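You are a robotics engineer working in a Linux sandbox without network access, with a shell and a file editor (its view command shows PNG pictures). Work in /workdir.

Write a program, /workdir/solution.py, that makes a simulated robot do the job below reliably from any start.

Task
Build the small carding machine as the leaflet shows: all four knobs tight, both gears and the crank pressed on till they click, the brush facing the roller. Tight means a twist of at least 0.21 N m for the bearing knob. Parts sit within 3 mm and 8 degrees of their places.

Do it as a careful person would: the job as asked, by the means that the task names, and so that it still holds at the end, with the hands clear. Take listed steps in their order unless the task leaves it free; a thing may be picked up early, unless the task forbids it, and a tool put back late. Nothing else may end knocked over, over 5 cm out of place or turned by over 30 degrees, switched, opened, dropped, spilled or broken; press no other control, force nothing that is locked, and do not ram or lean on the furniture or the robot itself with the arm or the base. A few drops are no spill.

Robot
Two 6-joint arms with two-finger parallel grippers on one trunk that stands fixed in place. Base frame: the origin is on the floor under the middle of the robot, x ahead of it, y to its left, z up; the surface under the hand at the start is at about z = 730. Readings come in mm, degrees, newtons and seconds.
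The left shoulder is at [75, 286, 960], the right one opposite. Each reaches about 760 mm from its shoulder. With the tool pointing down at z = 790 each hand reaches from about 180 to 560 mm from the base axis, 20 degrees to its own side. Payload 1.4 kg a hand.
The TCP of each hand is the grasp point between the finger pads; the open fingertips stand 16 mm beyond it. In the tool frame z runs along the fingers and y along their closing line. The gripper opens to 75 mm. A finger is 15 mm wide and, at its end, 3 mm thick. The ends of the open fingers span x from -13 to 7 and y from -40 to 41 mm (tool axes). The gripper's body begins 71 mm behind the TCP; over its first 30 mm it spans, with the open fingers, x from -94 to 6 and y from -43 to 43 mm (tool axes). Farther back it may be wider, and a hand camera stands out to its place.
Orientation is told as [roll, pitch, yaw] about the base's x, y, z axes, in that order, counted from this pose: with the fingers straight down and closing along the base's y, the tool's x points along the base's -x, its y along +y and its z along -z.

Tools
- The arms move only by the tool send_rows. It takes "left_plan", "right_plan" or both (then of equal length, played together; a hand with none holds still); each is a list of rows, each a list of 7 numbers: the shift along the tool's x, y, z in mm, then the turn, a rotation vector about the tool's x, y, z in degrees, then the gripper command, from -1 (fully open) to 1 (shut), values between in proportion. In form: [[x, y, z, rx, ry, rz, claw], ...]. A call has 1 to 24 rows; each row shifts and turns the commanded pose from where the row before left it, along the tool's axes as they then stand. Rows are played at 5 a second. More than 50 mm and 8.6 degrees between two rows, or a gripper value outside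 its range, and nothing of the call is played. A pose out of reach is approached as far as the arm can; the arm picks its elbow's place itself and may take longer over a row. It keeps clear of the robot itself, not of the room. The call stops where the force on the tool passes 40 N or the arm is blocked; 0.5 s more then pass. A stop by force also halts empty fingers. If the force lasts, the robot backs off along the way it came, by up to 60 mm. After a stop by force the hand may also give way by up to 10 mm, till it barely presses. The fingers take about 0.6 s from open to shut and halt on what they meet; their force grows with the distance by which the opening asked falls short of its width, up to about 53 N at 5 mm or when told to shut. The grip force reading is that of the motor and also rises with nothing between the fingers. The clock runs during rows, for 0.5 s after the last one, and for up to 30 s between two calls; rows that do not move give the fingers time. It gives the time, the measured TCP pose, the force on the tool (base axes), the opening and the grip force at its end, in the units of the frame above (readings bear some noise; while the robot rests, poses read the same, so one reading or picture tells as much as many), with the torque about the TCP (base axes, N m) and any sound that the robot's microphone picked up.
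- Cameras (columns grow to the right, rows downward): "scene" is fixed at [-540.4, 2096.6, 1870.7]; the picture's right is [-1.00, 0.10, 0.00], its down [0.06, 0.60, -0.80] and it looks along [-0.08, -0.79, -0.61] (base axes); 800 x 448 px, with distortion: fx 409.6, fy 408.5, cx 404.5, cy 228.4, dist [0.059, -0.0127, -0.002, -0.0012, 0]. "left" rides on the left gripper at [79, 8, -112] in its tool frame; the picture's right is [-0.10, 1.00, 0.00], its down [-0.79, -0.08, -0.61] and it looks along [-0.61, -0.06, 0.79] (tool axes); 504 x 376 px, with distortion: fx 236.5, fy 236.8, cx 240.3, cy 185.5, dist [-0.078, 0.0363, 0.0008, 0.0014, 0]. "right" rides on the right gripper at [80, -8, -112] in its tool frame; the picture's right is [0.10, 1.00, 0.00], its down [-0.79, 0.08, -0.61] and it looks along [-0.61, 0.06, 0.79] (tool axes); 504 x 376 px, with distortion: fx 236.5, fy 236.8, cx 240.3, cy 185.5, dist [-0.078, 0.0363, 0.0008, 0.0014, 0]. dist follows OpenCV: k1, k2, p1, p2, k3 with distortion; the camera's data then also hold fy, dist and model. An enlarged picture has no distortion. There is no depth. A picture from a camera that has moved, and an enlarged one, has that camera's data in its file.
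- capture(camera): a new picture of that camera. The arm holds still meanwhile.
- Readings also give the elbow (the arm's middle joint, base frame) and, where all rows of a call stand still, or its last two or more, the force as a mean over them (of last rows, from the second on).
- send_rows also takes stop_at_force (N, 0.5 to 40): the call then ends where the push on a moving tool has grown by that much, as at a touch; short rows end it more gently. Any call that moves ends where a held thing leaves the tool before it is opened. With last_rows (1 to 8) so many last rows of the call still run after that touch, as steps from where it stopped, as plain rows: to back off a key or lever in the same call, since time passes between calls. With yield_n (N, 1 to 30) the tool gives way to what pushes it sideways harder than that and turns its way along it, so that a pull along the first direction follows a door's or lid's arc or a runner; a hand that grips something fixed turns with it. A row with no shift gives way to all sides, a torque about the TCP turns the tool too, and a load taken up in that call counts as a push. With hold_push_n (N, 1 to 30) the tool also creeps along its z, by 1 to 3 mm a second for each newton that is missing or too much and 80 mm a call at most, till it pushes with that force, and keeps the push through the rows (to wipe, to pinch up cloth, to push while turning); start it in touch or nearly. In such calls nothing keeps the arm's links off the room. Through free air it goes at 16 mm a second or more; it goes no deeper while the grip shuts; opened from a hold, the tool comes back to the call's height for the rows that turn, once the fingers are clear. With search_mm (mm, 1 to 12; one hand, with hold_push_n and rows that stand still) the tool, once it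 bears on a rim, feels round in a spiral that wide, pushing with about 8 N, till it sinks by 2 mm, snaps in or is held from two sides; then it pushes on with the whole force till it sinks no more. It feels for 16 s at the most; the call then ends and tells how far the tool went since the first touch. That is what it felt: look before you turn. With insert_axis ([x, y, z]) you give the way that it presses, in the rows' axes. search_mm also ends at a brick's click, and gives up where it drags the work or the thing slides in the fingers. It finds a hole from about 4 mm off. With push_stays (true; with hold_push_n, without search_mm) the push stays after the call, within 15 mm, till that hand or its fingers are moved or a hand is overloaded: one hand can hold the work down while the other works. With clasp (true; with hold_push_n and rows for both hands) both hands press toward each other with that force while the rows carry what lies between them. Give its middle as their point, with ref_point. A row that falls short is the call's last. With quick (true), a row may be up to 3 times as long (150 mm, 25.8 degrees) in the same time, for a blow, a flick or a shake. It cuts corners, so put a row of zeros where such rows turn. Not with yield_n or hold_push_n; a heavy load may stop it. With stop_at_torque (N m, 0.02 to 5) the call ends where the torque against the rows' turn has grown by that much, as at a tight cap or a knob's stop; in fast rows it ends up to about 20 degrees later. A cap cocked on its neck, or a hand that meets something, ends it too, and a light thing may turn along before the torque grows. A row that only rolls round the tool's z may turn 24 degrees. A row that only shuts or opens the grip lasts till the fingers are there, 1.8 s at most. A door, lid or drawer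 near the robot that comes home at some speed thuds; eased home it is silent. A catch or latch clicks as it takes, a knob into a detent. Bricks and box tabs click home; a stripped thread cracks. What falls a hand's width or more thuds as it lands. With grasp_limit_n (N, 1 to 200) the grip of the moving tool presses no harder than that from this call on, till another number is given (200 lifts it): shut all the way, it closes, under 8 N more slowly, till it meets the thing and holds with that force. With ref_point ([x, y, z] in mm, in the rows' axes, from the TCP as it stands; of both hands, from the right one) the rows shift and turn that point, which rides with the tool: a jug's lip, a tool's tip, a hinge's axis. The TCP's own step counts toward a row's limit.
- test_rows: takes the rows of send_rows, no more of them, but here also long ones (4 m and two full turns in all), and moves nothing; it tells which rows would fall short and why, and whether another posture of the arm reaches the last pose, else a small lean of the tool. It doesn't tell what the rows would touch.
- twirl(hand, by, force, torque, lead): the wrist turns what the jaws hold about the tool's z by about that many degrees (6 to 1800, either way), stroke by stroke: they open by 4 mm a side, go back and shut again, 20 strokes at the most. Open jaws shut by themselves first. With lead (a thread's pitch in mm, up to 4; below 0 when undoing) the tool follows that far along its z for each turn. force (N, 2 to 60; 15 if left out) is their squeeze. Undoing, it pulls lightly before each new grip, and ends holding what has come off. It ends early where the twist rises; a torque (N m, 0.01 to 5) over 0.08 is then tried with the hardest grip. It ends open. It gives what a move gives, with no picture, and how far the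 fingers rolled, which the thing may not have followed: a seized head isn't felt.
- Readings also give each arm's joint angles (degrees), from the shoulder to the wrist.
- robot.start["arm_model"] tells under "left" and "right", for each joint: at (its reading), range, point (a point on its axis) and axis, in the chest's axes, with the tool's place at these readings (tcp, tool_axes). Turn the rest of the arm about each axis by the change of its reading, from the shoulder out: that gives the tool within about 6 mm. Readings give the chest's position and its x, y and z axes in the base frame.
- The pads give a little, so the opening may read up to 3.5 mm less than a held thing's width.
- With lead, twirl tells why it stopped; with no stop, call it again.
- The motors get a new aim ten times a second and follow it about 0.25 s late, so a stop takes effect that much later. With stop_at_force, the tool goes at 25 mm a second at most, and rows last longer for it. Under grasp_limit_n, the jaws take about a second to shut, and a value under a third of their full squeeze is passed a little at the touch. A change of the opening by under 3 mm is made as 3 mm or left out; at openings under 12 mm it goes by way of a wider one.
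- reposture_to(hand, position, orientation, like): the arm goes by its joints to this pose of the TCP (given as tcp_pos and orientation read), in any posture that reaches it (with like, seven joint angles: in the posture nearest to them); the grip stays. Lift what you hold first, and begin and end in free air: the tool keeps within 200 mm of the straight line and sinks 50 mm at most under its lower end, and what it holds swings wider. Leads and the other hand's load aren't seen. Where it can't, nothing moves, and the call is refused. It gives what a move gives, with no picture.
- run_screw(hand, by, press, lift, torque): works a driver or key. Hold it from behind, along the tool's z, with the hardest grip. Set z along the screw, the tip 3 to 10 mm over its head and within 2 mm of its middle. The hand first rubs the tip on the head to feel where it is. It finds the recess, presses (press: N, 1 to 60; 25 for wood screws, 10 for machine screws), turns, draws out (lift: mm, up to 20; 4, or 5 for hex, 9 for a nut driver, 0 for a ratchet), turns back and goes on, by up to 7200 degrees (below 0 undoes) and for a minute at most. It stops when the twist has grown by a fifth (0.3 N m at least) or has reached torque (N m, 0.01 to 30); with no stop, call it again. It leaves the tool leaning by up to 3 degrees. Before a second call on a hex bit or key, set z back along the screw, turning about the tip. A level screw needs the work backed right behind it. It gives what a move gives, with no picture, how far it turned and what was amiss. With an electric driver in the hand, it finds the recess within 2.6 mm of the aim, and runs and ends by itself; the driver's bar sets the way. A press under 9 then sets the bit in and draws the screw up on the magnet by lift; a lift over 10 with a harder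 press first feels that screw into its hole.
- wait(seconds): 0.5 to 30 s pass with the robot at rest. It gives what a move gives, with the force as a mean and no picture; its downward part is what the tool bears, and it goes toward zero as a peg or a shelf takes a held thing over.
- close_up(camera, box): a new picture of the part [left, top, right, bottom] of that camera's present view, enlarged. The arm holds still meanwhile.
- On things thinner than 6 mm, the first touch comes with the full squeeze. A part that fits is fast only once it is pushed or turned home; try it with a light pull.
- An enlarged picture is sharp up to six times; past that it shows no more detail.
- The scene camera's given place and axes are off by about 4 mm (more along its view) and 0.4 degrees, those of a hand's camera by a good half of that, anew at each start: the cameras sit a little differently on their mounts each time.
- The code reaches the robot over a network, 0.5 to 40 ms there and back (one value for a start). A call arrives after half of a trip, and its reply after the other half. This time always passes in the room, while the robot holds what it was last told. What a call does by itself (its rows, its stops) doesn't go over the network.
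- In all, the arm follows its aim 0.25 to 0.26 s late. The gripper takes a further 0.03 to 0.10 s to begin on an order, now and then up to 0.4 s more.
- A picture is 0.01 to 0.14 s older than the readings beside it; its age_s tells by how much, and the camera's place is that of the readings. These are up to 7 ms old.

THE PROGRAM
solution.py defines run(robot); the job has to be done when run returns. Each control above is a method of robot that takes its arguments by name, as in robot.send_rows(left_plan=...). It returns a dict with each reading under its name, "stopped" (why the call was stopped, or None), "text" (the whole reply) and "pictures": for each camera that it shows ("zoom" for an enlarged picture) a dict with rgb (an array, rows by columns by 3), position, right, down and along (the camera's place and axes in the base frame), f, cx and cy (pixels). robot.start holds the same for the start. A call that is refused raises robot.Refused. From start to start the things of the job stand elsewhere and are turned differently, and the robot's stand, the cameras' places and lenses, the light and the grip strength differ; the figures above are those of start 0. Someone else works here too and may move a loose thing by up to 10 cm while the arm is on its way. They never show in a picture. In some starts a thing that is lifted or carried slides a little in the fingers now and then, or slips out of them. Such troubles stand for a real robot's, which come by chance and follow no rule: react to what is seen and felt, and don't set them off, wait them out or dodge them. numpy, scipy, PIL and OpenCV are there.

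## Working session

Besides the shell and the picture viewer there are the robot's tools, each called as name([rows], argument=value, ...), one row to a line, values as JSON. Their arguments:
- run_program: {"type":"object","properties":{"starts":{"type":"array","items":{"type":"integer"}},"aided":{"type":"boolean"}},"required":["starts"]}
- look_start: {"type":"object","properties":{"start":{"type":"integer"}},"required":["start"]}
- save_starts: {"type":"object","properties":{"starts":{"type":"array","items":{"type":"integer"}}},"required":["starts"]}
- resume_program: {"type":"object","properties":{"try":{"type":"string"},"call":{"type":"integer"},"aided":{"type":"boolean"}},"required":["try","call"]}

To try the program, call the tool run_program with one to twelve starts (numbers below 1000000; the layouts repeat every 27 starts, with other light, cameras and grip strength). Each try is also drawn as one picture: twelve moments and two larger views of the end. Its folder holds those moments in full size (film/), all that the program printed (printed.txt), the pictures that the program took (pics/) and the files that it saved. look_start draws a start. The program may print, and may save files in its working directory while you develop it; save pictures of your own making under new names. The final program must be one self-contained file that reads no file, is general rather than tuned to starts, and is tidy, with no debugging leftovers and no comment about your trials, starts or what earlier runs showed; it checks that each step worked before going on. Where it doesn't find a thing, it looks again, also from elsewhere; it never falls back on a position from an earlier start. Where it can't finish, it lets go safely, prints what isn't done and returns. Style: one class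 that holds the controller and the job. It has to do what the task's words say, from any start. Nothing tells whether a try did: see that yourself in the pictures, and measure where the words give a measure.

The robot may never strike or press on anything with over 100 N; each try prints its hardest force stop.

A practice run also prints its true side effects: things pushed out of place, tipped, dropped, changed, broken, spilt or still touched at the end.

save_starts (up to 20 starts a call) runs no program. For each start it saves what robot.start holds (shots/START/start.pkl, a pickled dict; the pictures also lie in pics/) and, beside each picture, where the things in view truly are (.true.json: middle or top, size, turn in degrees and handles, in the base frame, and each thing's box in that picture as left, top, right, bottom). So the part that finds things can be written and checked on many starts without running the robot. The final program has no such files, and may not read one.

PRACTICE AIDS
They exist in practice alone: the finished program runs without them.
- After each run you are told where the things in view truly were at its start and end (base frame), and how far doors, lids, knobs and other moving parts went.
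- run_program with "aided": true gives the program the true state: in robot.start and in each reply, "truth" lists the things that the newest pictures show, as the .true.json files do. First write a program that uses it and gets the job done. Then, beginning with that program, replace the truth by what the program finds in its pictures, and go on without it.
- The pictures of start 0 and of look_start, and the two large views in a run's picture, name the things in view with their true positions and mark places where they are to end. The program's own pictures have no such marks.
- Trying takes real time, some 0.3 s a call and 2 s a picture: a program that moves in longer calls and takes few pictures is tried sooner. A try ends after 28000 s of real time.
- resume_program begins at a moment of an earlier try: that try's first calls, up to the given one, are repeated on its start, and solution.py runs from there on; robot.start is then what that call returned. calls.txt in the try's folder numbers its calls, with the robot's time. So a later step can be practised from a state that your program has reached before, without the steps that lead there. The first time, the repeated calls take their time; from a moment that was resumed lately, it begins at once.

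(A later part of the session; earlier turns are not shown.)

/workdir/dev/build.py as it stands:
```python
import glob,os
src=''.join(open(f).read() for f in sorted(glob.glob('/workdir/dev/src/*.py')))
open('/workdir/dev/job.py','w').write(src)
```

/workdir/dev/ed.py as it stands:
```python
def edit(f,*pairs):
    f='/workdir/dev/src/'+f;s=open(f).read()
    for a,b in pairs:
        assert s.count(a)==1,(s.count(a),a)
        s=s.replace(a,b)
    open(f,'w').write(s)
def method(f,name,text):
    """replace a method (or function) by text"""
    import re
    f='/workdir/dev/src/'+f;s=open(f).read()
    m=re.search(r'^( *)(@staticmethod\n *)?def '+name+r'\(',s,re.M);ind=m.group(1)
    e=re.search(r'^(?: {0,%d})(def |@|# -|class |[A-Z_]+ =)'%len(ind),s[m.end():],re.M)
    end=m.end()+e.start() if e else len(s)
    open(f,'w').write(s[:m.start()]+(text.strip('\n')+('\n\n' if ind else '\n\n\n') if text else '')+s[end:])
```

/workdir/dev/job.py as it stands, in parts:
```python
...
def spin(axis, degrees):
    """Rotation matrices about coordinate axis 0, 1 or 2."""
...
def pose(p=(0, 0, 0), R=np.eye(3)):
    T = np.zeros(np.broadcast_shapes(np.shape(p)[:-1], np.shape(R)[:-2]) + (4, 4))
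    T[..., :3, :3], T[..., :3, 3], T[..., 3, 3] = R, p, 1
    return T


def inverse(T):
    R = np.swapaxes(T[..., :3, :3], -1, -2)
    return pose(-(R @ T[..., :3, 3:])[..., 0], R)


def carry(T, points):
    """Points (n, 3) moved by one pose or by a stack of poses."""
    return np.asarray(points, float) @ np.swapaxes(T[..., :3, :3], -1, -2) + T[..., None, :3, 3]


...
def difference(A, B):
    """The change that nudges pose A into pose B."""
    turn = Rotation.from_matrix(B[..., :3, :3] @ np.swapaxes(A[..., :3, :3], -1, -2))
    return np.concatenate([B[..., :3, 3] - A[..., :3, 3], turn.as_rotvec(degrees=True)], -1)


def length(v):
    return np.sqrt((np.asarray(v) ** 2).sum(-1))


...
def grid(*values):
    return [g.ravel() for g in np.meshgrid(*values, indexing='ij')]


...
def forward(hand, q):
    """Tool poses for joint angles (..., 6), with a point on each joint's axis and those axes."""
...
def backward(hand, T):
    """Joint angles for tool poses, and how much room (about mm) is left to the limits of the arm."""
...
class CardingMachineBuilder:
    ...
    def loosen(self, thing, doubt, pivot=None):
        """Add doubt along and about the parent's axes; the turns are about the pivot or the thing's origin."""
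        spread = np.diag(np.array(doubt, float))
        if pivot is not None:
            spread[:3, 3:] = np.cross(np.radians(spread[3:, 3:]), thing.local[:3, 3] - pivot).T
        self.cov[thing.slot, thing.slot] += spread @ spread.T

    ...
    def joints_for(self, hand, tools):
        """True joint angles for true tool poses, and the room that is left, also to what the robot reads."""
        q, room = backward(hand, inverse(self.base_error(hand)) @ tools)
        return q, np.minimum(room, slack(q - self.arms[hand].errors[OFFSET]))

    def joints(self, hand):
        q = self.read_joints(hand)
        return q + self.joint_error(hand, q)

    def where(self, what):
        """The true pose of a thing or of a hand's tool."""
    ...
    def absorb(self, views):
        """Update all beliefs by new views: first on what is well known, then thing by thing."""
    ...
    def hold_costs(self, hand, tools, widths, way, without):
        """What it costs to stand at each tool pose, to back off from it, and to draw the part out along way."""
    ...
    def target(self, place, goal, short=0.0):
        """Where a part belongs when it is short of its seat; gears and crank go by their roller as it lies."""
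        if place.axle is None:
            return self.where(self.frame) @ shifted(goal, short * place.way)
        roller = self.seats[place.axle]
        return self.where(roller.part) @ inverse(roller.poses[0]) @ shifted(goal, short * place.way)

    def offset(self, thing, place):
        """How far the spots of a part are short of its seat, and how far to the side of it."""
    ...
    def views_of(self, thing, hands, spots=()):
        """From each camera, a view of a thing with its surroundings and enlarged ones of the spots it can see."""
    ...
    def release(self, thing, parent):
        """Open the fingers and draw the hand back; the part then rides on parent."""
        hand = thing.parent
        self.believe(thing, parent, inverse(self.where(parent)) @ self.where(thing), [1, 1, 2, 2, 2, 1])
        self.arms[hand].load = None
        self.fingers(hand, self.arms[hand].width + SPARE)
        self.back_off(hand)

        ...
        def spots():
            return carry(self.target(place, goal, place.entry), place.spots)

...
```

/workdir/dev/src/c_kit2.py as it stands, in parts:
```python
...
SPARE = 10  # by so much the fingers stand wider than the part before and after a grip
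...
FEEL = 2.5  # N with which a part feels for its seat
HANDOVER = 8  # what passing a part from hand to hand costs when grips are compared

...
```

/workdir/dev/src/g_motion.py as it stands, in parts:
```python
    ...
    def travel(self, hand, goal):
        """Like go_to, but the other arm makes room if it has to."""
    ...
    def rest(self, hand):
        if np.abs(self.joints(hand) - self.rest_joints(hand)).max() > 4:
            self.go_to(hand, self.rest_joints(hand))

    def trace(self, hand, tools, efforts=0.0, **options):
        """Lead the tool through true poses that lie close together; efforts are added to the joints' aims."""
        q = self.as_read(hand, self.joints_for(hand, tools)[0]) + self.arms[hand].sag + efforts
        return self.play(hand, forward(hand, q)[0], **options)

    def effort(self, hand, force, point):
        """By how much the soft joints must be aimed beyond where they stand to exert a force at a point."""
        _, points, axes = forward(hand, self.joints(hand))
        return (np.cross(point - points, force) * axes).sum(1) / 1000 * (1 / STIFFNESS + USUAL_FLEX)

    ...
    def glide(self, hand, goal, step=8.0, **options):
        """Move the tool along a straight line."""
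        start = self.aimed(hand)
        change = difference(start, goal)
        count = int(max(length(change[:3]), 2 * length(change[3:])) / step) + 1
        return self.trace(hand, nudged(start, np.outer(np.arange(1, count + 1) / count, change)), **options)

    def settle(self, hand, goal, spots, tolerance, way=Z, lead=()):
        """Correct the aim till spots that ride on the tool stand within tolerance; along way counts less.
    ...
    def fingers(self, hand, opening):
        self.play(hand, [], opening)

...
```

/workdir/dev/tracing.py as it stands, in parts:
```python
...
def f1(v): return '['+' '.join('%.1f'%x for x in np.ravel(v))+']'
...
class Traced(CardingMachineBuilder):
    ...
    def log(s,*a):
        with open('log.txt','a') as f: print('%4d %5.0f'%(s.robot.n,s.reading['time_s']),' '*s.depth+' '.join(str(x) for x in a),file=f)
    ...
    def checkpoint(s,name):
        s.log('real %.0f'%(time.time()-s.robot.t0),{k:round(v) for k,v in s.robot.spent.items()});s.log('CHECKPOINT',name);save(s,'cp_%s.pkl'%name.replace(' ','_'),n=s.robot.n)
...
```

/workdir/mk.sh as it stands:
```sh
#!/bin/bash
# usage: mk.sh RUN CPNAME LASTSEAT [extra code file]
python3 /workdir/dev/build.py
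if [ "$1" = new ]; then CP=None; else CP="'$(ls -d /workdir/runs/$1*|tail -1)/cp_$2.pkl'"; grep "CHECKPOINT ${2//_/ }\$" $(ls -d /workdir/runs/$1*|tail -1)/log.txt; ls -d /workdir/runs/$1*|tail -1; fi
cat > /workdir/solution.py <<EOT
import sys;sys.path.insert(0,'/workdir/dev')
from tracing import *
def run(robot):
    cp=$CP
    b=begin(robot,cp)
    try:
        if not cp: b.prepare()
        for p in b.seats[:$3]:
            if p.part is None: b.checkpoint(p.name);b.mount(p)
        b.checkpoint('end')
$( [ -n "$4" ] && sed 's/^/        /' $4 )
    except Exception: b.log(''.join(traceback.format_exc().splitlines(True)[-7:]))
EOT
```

```bash
cd /workdir/dev; cat > src/i_tpress.py <<'EOF'

    # ------------------------------------------------------------ pressing

    def pressing_poses(self, thing, place):
        """Hands, tool poses on the part's seat and tool points that bear on it either side of the axle; best first."""
        around, tilt = grid(np.arange(0, 360, 15), np.arange(-45, 46, 15))
        tips = np.c_[-6 * np.sign(tilt), 0 * tilt, 16 + 0 * tilt]
        tools = pose(-place.spots[0], spin(0, around) @ spin(1, 90 + tilt)) @ pose(-tips)
        near = self.target(place, place.poses[0], self.offset(thing, place)[0][0] + 4)
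        way, options = near[:3, :3] @ place.way, []
        for hand in SIDE:
            costs = self.hold_costs(hand, near @ tools, np.full(len(tools), STRADDLE - SPARE), 10 * way, ())
            for k in np.flatnonzero(np.isfinite(costs)):
                q = self.joints_for(hand, near @ tools[k])[0]
                aim, room = backward(hand, forward(hand, q + self.effort(hand, -20 * way, near[:3, 3], q))[0])
                lag = length(difference(forward(hand, q)[0], forward(hand, aim)[0])[:3])
                options.append((costs[k] + lag / 8 + 40 / max(room, 1), hand, tools[k], tips[k], lag))
        return [option[1:] for option in sorted(options, key=lambda option: option[0])]
EOF
cat > e1.py <<'EOF'
from ed import *
edit('g_motion.py',("def effort(self, hand, force, point):","def effort(self, hand, force, point, q=None):"),("_, points, axes = forward(hand, self.joints(hand))\n        return (np.cross(point","_, points, axes = forward(hand, self.joints(hand) if q is None else q)\n        return (np.cross(point"))
edit('c_kit2.py',("HANDOVER = 8","STRADDLE = 13  # the fingers' width when they press a part along an axle\nHANDOVER = 8"))
EOF
python3 e1.py; cd ..
cat > dev/x1.py <<'EOF'
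place=b.seats[15];goal=place.poses[0]
hand='left';thing=b.arms[hand].load;b.focus=thing;hands=list(SIDE)
way=b.where(b.frame)[:3,:3]@place.way
T=b.target(place,goal,0)@inverse(thing.local)
b.trace(hand,np.array([T]*8),np.interp(range(8),(0,2,5,7),(.3,1,1,0))[:,None]*b.effort(hand,-4*way,b.where(thing)[:3,3]))
b.release(thing,b.frame);b.absorb(b.views_of(thing,hands));b.offset(thing,place)
opts=b.pressing_poses(thing,place)
for o in opts[:6]: b.log(o[0],f1(o[1][:3,2]),f1(o[1][:3,0]),'lag %.0f'%o[3])
hand,tool,tip,lag=opts[0];hands=[hand]
def at(s): return b.target(place,goal,s)@tool
b.rest(OTHER[hand]);b.fingers(hand,STRADDLE);b.travel(hand,b.joints_for(hand,at(14))[0])
b.absorb(b.views_of(thing,hands));s=b.offset(thing,place)[0][0]
b.settle(hand,at(s),[tip],1.2,way,(6,3))
b.checkpoint('ready')
def tell(x): b.log(x,'F',f1(b.reading[hand+'_ft_force']),b.reading.get('sound'),f1(difference(at(0),b.where(hand))))
for n in (7,9,11,13,15,17,19,22,25):
    e=b.effort(hand,-n*way,carry(at(0),[tip])[0]);T=at(0)
    b.trace(hand,np.array([T]*7),np.minimum(np.arange(1,8)/5,1)[:,None]*e);tell('n %d'%n);snd=b.reading.get('sound')
    if b.reading['stopped']: break
    b.trace(hand,np.array([T]*4),np.linspace(1,0,5)[1:,None]*e)
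    b.loosen(b.frame,[2,2,0,0,0,.5]);b.loosen(thing,[1,0,0,0,0,0]);b.absorb(b.views_of(thing,hands));b.offset(thing,place);b.log('frame',f1(difference(FRAME_HOME,b.frame.local)))
    if snd: break
b.glide(hand,at(15));b.loosen(thing,[1,0,0,0,0,0]);b.absorb(b.views_of(thing,hands));b.offset(thing,place)
b.checkpoint('pushed')
EOF
./mk.sh 039 engaged 15 dev/x1.py
```

```text
1027  1377 CHECKPOINT engaged
/workdir/runs/039_start22
```

resume_program(try="039_start22", call=1027)

```text
start 22: the program ran to its end; ended at 1429 s after 43 calls; force stops 0; side effects: none; picture: runs/040_start22/film.png
truly, at the start (base frame, mm): feed chute middle [314.0, 145.0, 749.0], turned -2.0 degrees; bearing block middle [395.0, 378.0, 747.0], turned 0.0 degrees; bearing cap middle [395.0, -338.0, 746.0], turned 0.0 degrees; brass washer middle [260.0, -70.0, 749.0], turned -90.0 degrees; brass washer middle [260.0, -120.0, 749.0], turned -90.0 degrees; bearing block middle [374.0, 474.0, 744.0], turned 171.0 degrees; bearing cap middle [395.0, -386.0, 746.0], turned 0.0 degrees; brass washer middle [260.0, -170.0, 749.0], turned -90.0 degrees; brass washer middle [260.0, -220.0, 749.0], turned -90.0 degrees; large carding roller middle [467.0, 277.0, 798.0], turned -90.0 degrees; small carding roller middle [474.0, -243.0, 768.0], turned -90.0 degrees; packer brush middle [335.0, -93.0, 777.0], turned -90.0 degrees; batt pick middle [335.0, 25.0, 793.0], turned -90.0 degrees; bearing knob middle [264.0, 246.0, 755.0], turned -121.0 degrees; bearing knob middle [353.0, -23.0, 755.0], turned 92.0 degrees; bearing knob middle [210.0, -129.0, 746.0], turned 163.0 degrees
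truly, at the end (base frame, mm): feed chute middle [528.0, 131.0, 797.0], turned 81.0 degrees; bearing block middle [469.0, 17.0, 813.0], turned -99.0 degrees; bearing cap middle [471.0, 17.0, 828.0], turned 81.0 degrees; brass washer middle [566.0, 110.0, 837.0], turned -100.0 degrees; brass washer middle [487.0, 123.0, 837.0], turned -130.0 degrees; bearing block middle [549.0, 3.0, 813.0], turned 81.0 degrees; bearing cap middle [549.0, 3.0, 828.0], turned 81.0 degrees; brass washer middle [531.0, -102.0, 837.0], turned -120.0 degrees; brass washer middle [453.0, -91.0, 837.0], turned 138.0 degrees; large carding roller middle [490.0, -28.0, 821.0], turned -100.0 degrees; small carding roller middle [510.0, 51.0, 821.0], turned -99.0 degrees; packer brush middle [336.0, -93.0, 777.0], turned -90.0 degrees; batt pick middle [336.0, 25.0, 793.0], turned -90.0 degrees; bearing knob middle [566.0, 110.0, 855.0], turned -92.0 degrees; bearing knob middle [532.0, -103.0, 855.0], turned -10.0 degrees; bearing knob middle [487.0, 123.0, 855.0], turned -128.0 degrees
```

```bash
cd /workdir; grep -v fingers runs/040*/log.txt | sed -E 's/ cam (\[[^]]*\] ?)+//' | cut -c1-220
```

```text
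1027  1377 real 0 {}
1027  1377 CHECKPOINT end
1028  1379 > release large gear frame
1032  1381 look#171 lr| frame 0.80/292 
1032  1381 offset short [2.6] entry 10.5 aside [1.0]
1032  1381 offset short [2.6] entry 10.5 aside [1.0]
1032  1381 left [0.7 0.4 -0.6] [-0.7 0.4 -0.6] lag 93
1032  1381 right [0.9 -0.1 -0.5] [-0.5 -0.2 -0.8] lag 83
1032  1381 right [0.7 -0.2 -0.7] [-0.7 -0.2 -0.7] lag 106
1032  1381 left [0.7 0.2 -0.7] [-0.7 0.2 -0.7] lag 112
1032  1381 right [0.7 -0.4 -0.6] [-0.7 -0.4 -0.6] lag 93
1032  1381 left [0.9 -0.1 -0.5] [-0.5 -0.2 -0.8] lag 110
1038  1393 look#172 l| frame 0.86/184 
1038  1393 offset short [2.3] entry 10.5 aside [0.4]
1041  1396 settle left 3 miss [-0.7 0.8 -0.5]
1041  1396 real 10 {'send_rows': 7, 'close_up': 1}
1041  1396 CHECKPOINT ready
1042  1398 n 7 F [-8.0 2.0 0.5] None [0.2 0.7 -1.0 0.3 -0.2 0.1]
1044  1399 look#173 l| frame 0.82/190 
1044  1399 offset short [3.5] entry 10.5 aside [0.3]
1044  1399 frame [0.7 0.1 0.0 0.0 -0.1 0.2]
1045  1401 n 9 F [-9.0 -0.7 0.1] None [0.3 -0.4 -1.1 0.1 0.0 -0.1]
1047  1402 look#174 l| frame 0.81/188 
1047  1402 offset short [4.0] entry 10.5 aside [0.3]
1047  1402 frame [0.5 0.0 -0.0 0.0 -0.1 0.1]
1048  1405 n 11 F [-8.6 -4.1 -0.4] None [1.0 -0.3 -1.3 -0.0 -0.1 0.1]
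1050  1406 look#175 l| frame 0.83/190 
1050  1406 offset short [4.0] entry 10.5 aside [0.3]
1050  1406 frame [0.6 0.0 -0.0 0.0 -0.1 0.1]
1051  1408 n 13 F [-13.5 -0.2 -0.7] None [1.1 -0.5 -1.3 -0.0 -0.1 0.1]
1053  1410 look#176 l| frame 0.83/187 
1053  1410 offset short [4.1] entry 10.5 aside [0.3]
1053  1410 frame [0.7 0.0 -0.0 0.0 -0.1 0.1]
1054  1412 n 15 F [-14.5 0.2 -0.2] None [1.6 0.5 -1.5 -0.2 -0.3 0.5]
1056  1413 look#177 l| frame 0.82/188 
1056  1413 offset short [4.3] entry 10.5 aside [0.3]
1056  1413 frame [0.7 -0.1 -0.0 0.0 -0.1 0.2]
1057  1416 n 17 F [-16.0 -0.4 0.6] None [1.9 -0.2 -1.1 -0.1 -0.3 0.3]
1059  1417 look#178 l| frame 0.84/188 
1059  1417 offset short [4.5] entry 10.5 aside [0.3]
1059  1417 frame [0.9 -0.0 -0.0 0.0 -0.1 0.2]
1060  1419 n 19 F [-18.3 0.8 -2.1] None [3.6 0.7 -1.1 0.0 -0.9 0.5]
1062  1420 look#179 l| frame 0.85/186 
1062  1420 offset short [4.5] entry 10.5 aside [0.3]
1062  1420 frame [1.8 0.2 -0.0 0.0 -0.1 -0.2]
1063  1423 n 22 F [-12.1 7.3 -4.2] None [34.2 17.5 9.8 -0.4 -6.6 4.8]
1065  1424 look#180 l| frame 0.31/185 
1065  1424 offset short [4.6] entry 10.5 aside [0.3]
1065  1424 frame [6.6 -0.7 -0.0 0.0 -0.1 -1.3]
1066  1426 n 25 F [-18.4 0.7 0.2] None [29.1 0.9 22.9 -0.7 -8.9 3.5]
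1068  1428 look#181 l| frame 0.30/180 
1068  1428 offset short [4.6] entry 10.5 aside [0.3]
1068  1428 frame [8.4 -0.7 -0.0 0.0 -0.1 0.3]
1070  1429 look#182 l| frame 0.32/180 
1070  1429 offset short [4.6] entry 10.5 aside [0.3]
1070  1429 real 48 {'send_rows': 38, 'close_up': 4}
1070  1429 CHECKPOINT pushed
```

```bash
cd /workdir; ls; ls dev dev/src; wc -l dev/src/*.py; cat mk.sh
```

```text
dev
kin0.py
mk.sh
pics
runs
shots
solution.py
start0
stitch.py
tab.py
dev:
__pycache__
ba.py
base.py
body.py
build.py
c2.py
c3.py
cams22.pkl
col.py
dbg.py
e1.py
ed.py
feas.py
feas2.py
job.py
kin.py
kinfit.py
kinfit2.py
lg.sh
m1.pkl
m1.py
m2.pkl
m2.py
m3.py
measure.py
o1
o2
see.py
sheet.py
src
st
t1.py
t2.py
t3.py
t4.py
t5.py
t6.py
t7.py
tones.pkl
tracing.py
tri.py
truth.py
x1.py

dev/src:
a_geometry.py
b_shapes.py
c_kit.py
c_kit2.py
d_state.py
e_vision.py
f_finding.py
g_motion.py
h_planning.py
i_handling.py
i_screwing.py
i_tpress.py
j_job.py
   198 dev/src/a_geometry.py
   172 dev/src/b_shapes.py
   132 dev/src/c_kit.py
    95 dev/src/c_kit2.py
   163 dev/src/d_state.py
   251 dev/src/e_vision.py
   205 dev/src/f_finding.py
   291 dev/src/g_motion.py
   128 dev/src/h_planning.py
   184 dev/src/i_handling.py
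    61 dev/src/i_screwing.py
    18 dev/src/i_tpress.py
    65 dev/src/j_job.py
  1963 total
#!/bin/bash
# usage: mk.sh RUN CPNAME LASTSEAT [extra code file]
python3 /workdir/dev/build.py
if [ "$1" = new ]; then CP=None; else CP="'$(ls -d /workdir/runs/$1*|tail -1)/cp_$2.pkl'"; grep "CHECKPOINT ${2//_/ }\$" $(ls -d /workdir/runs/$1*|tail -1)/log.txt; ls -d /workdir/runs/$1*|tail -1; fi
cat > /workdir/solution.py <<EOT
import sys;sys.path.insert(0,'/workdir/dev')
from tracing import *
def run(robot):
    cp=$CP
    b=begin(robot,cp)
    try:
        if not cp: b.prepare()
        for p in b.seats[:$3]:
            if p.part is None: b.checkpoint(p.name);b.mount(p)
        b.checkpoint('end')
$( [ -n "$4" ] && sed 's/^/        /' $4 )
    except Exception: b.log(''.join(traceback.format_exc().splitlines(True)[-7:]))
EOT
```

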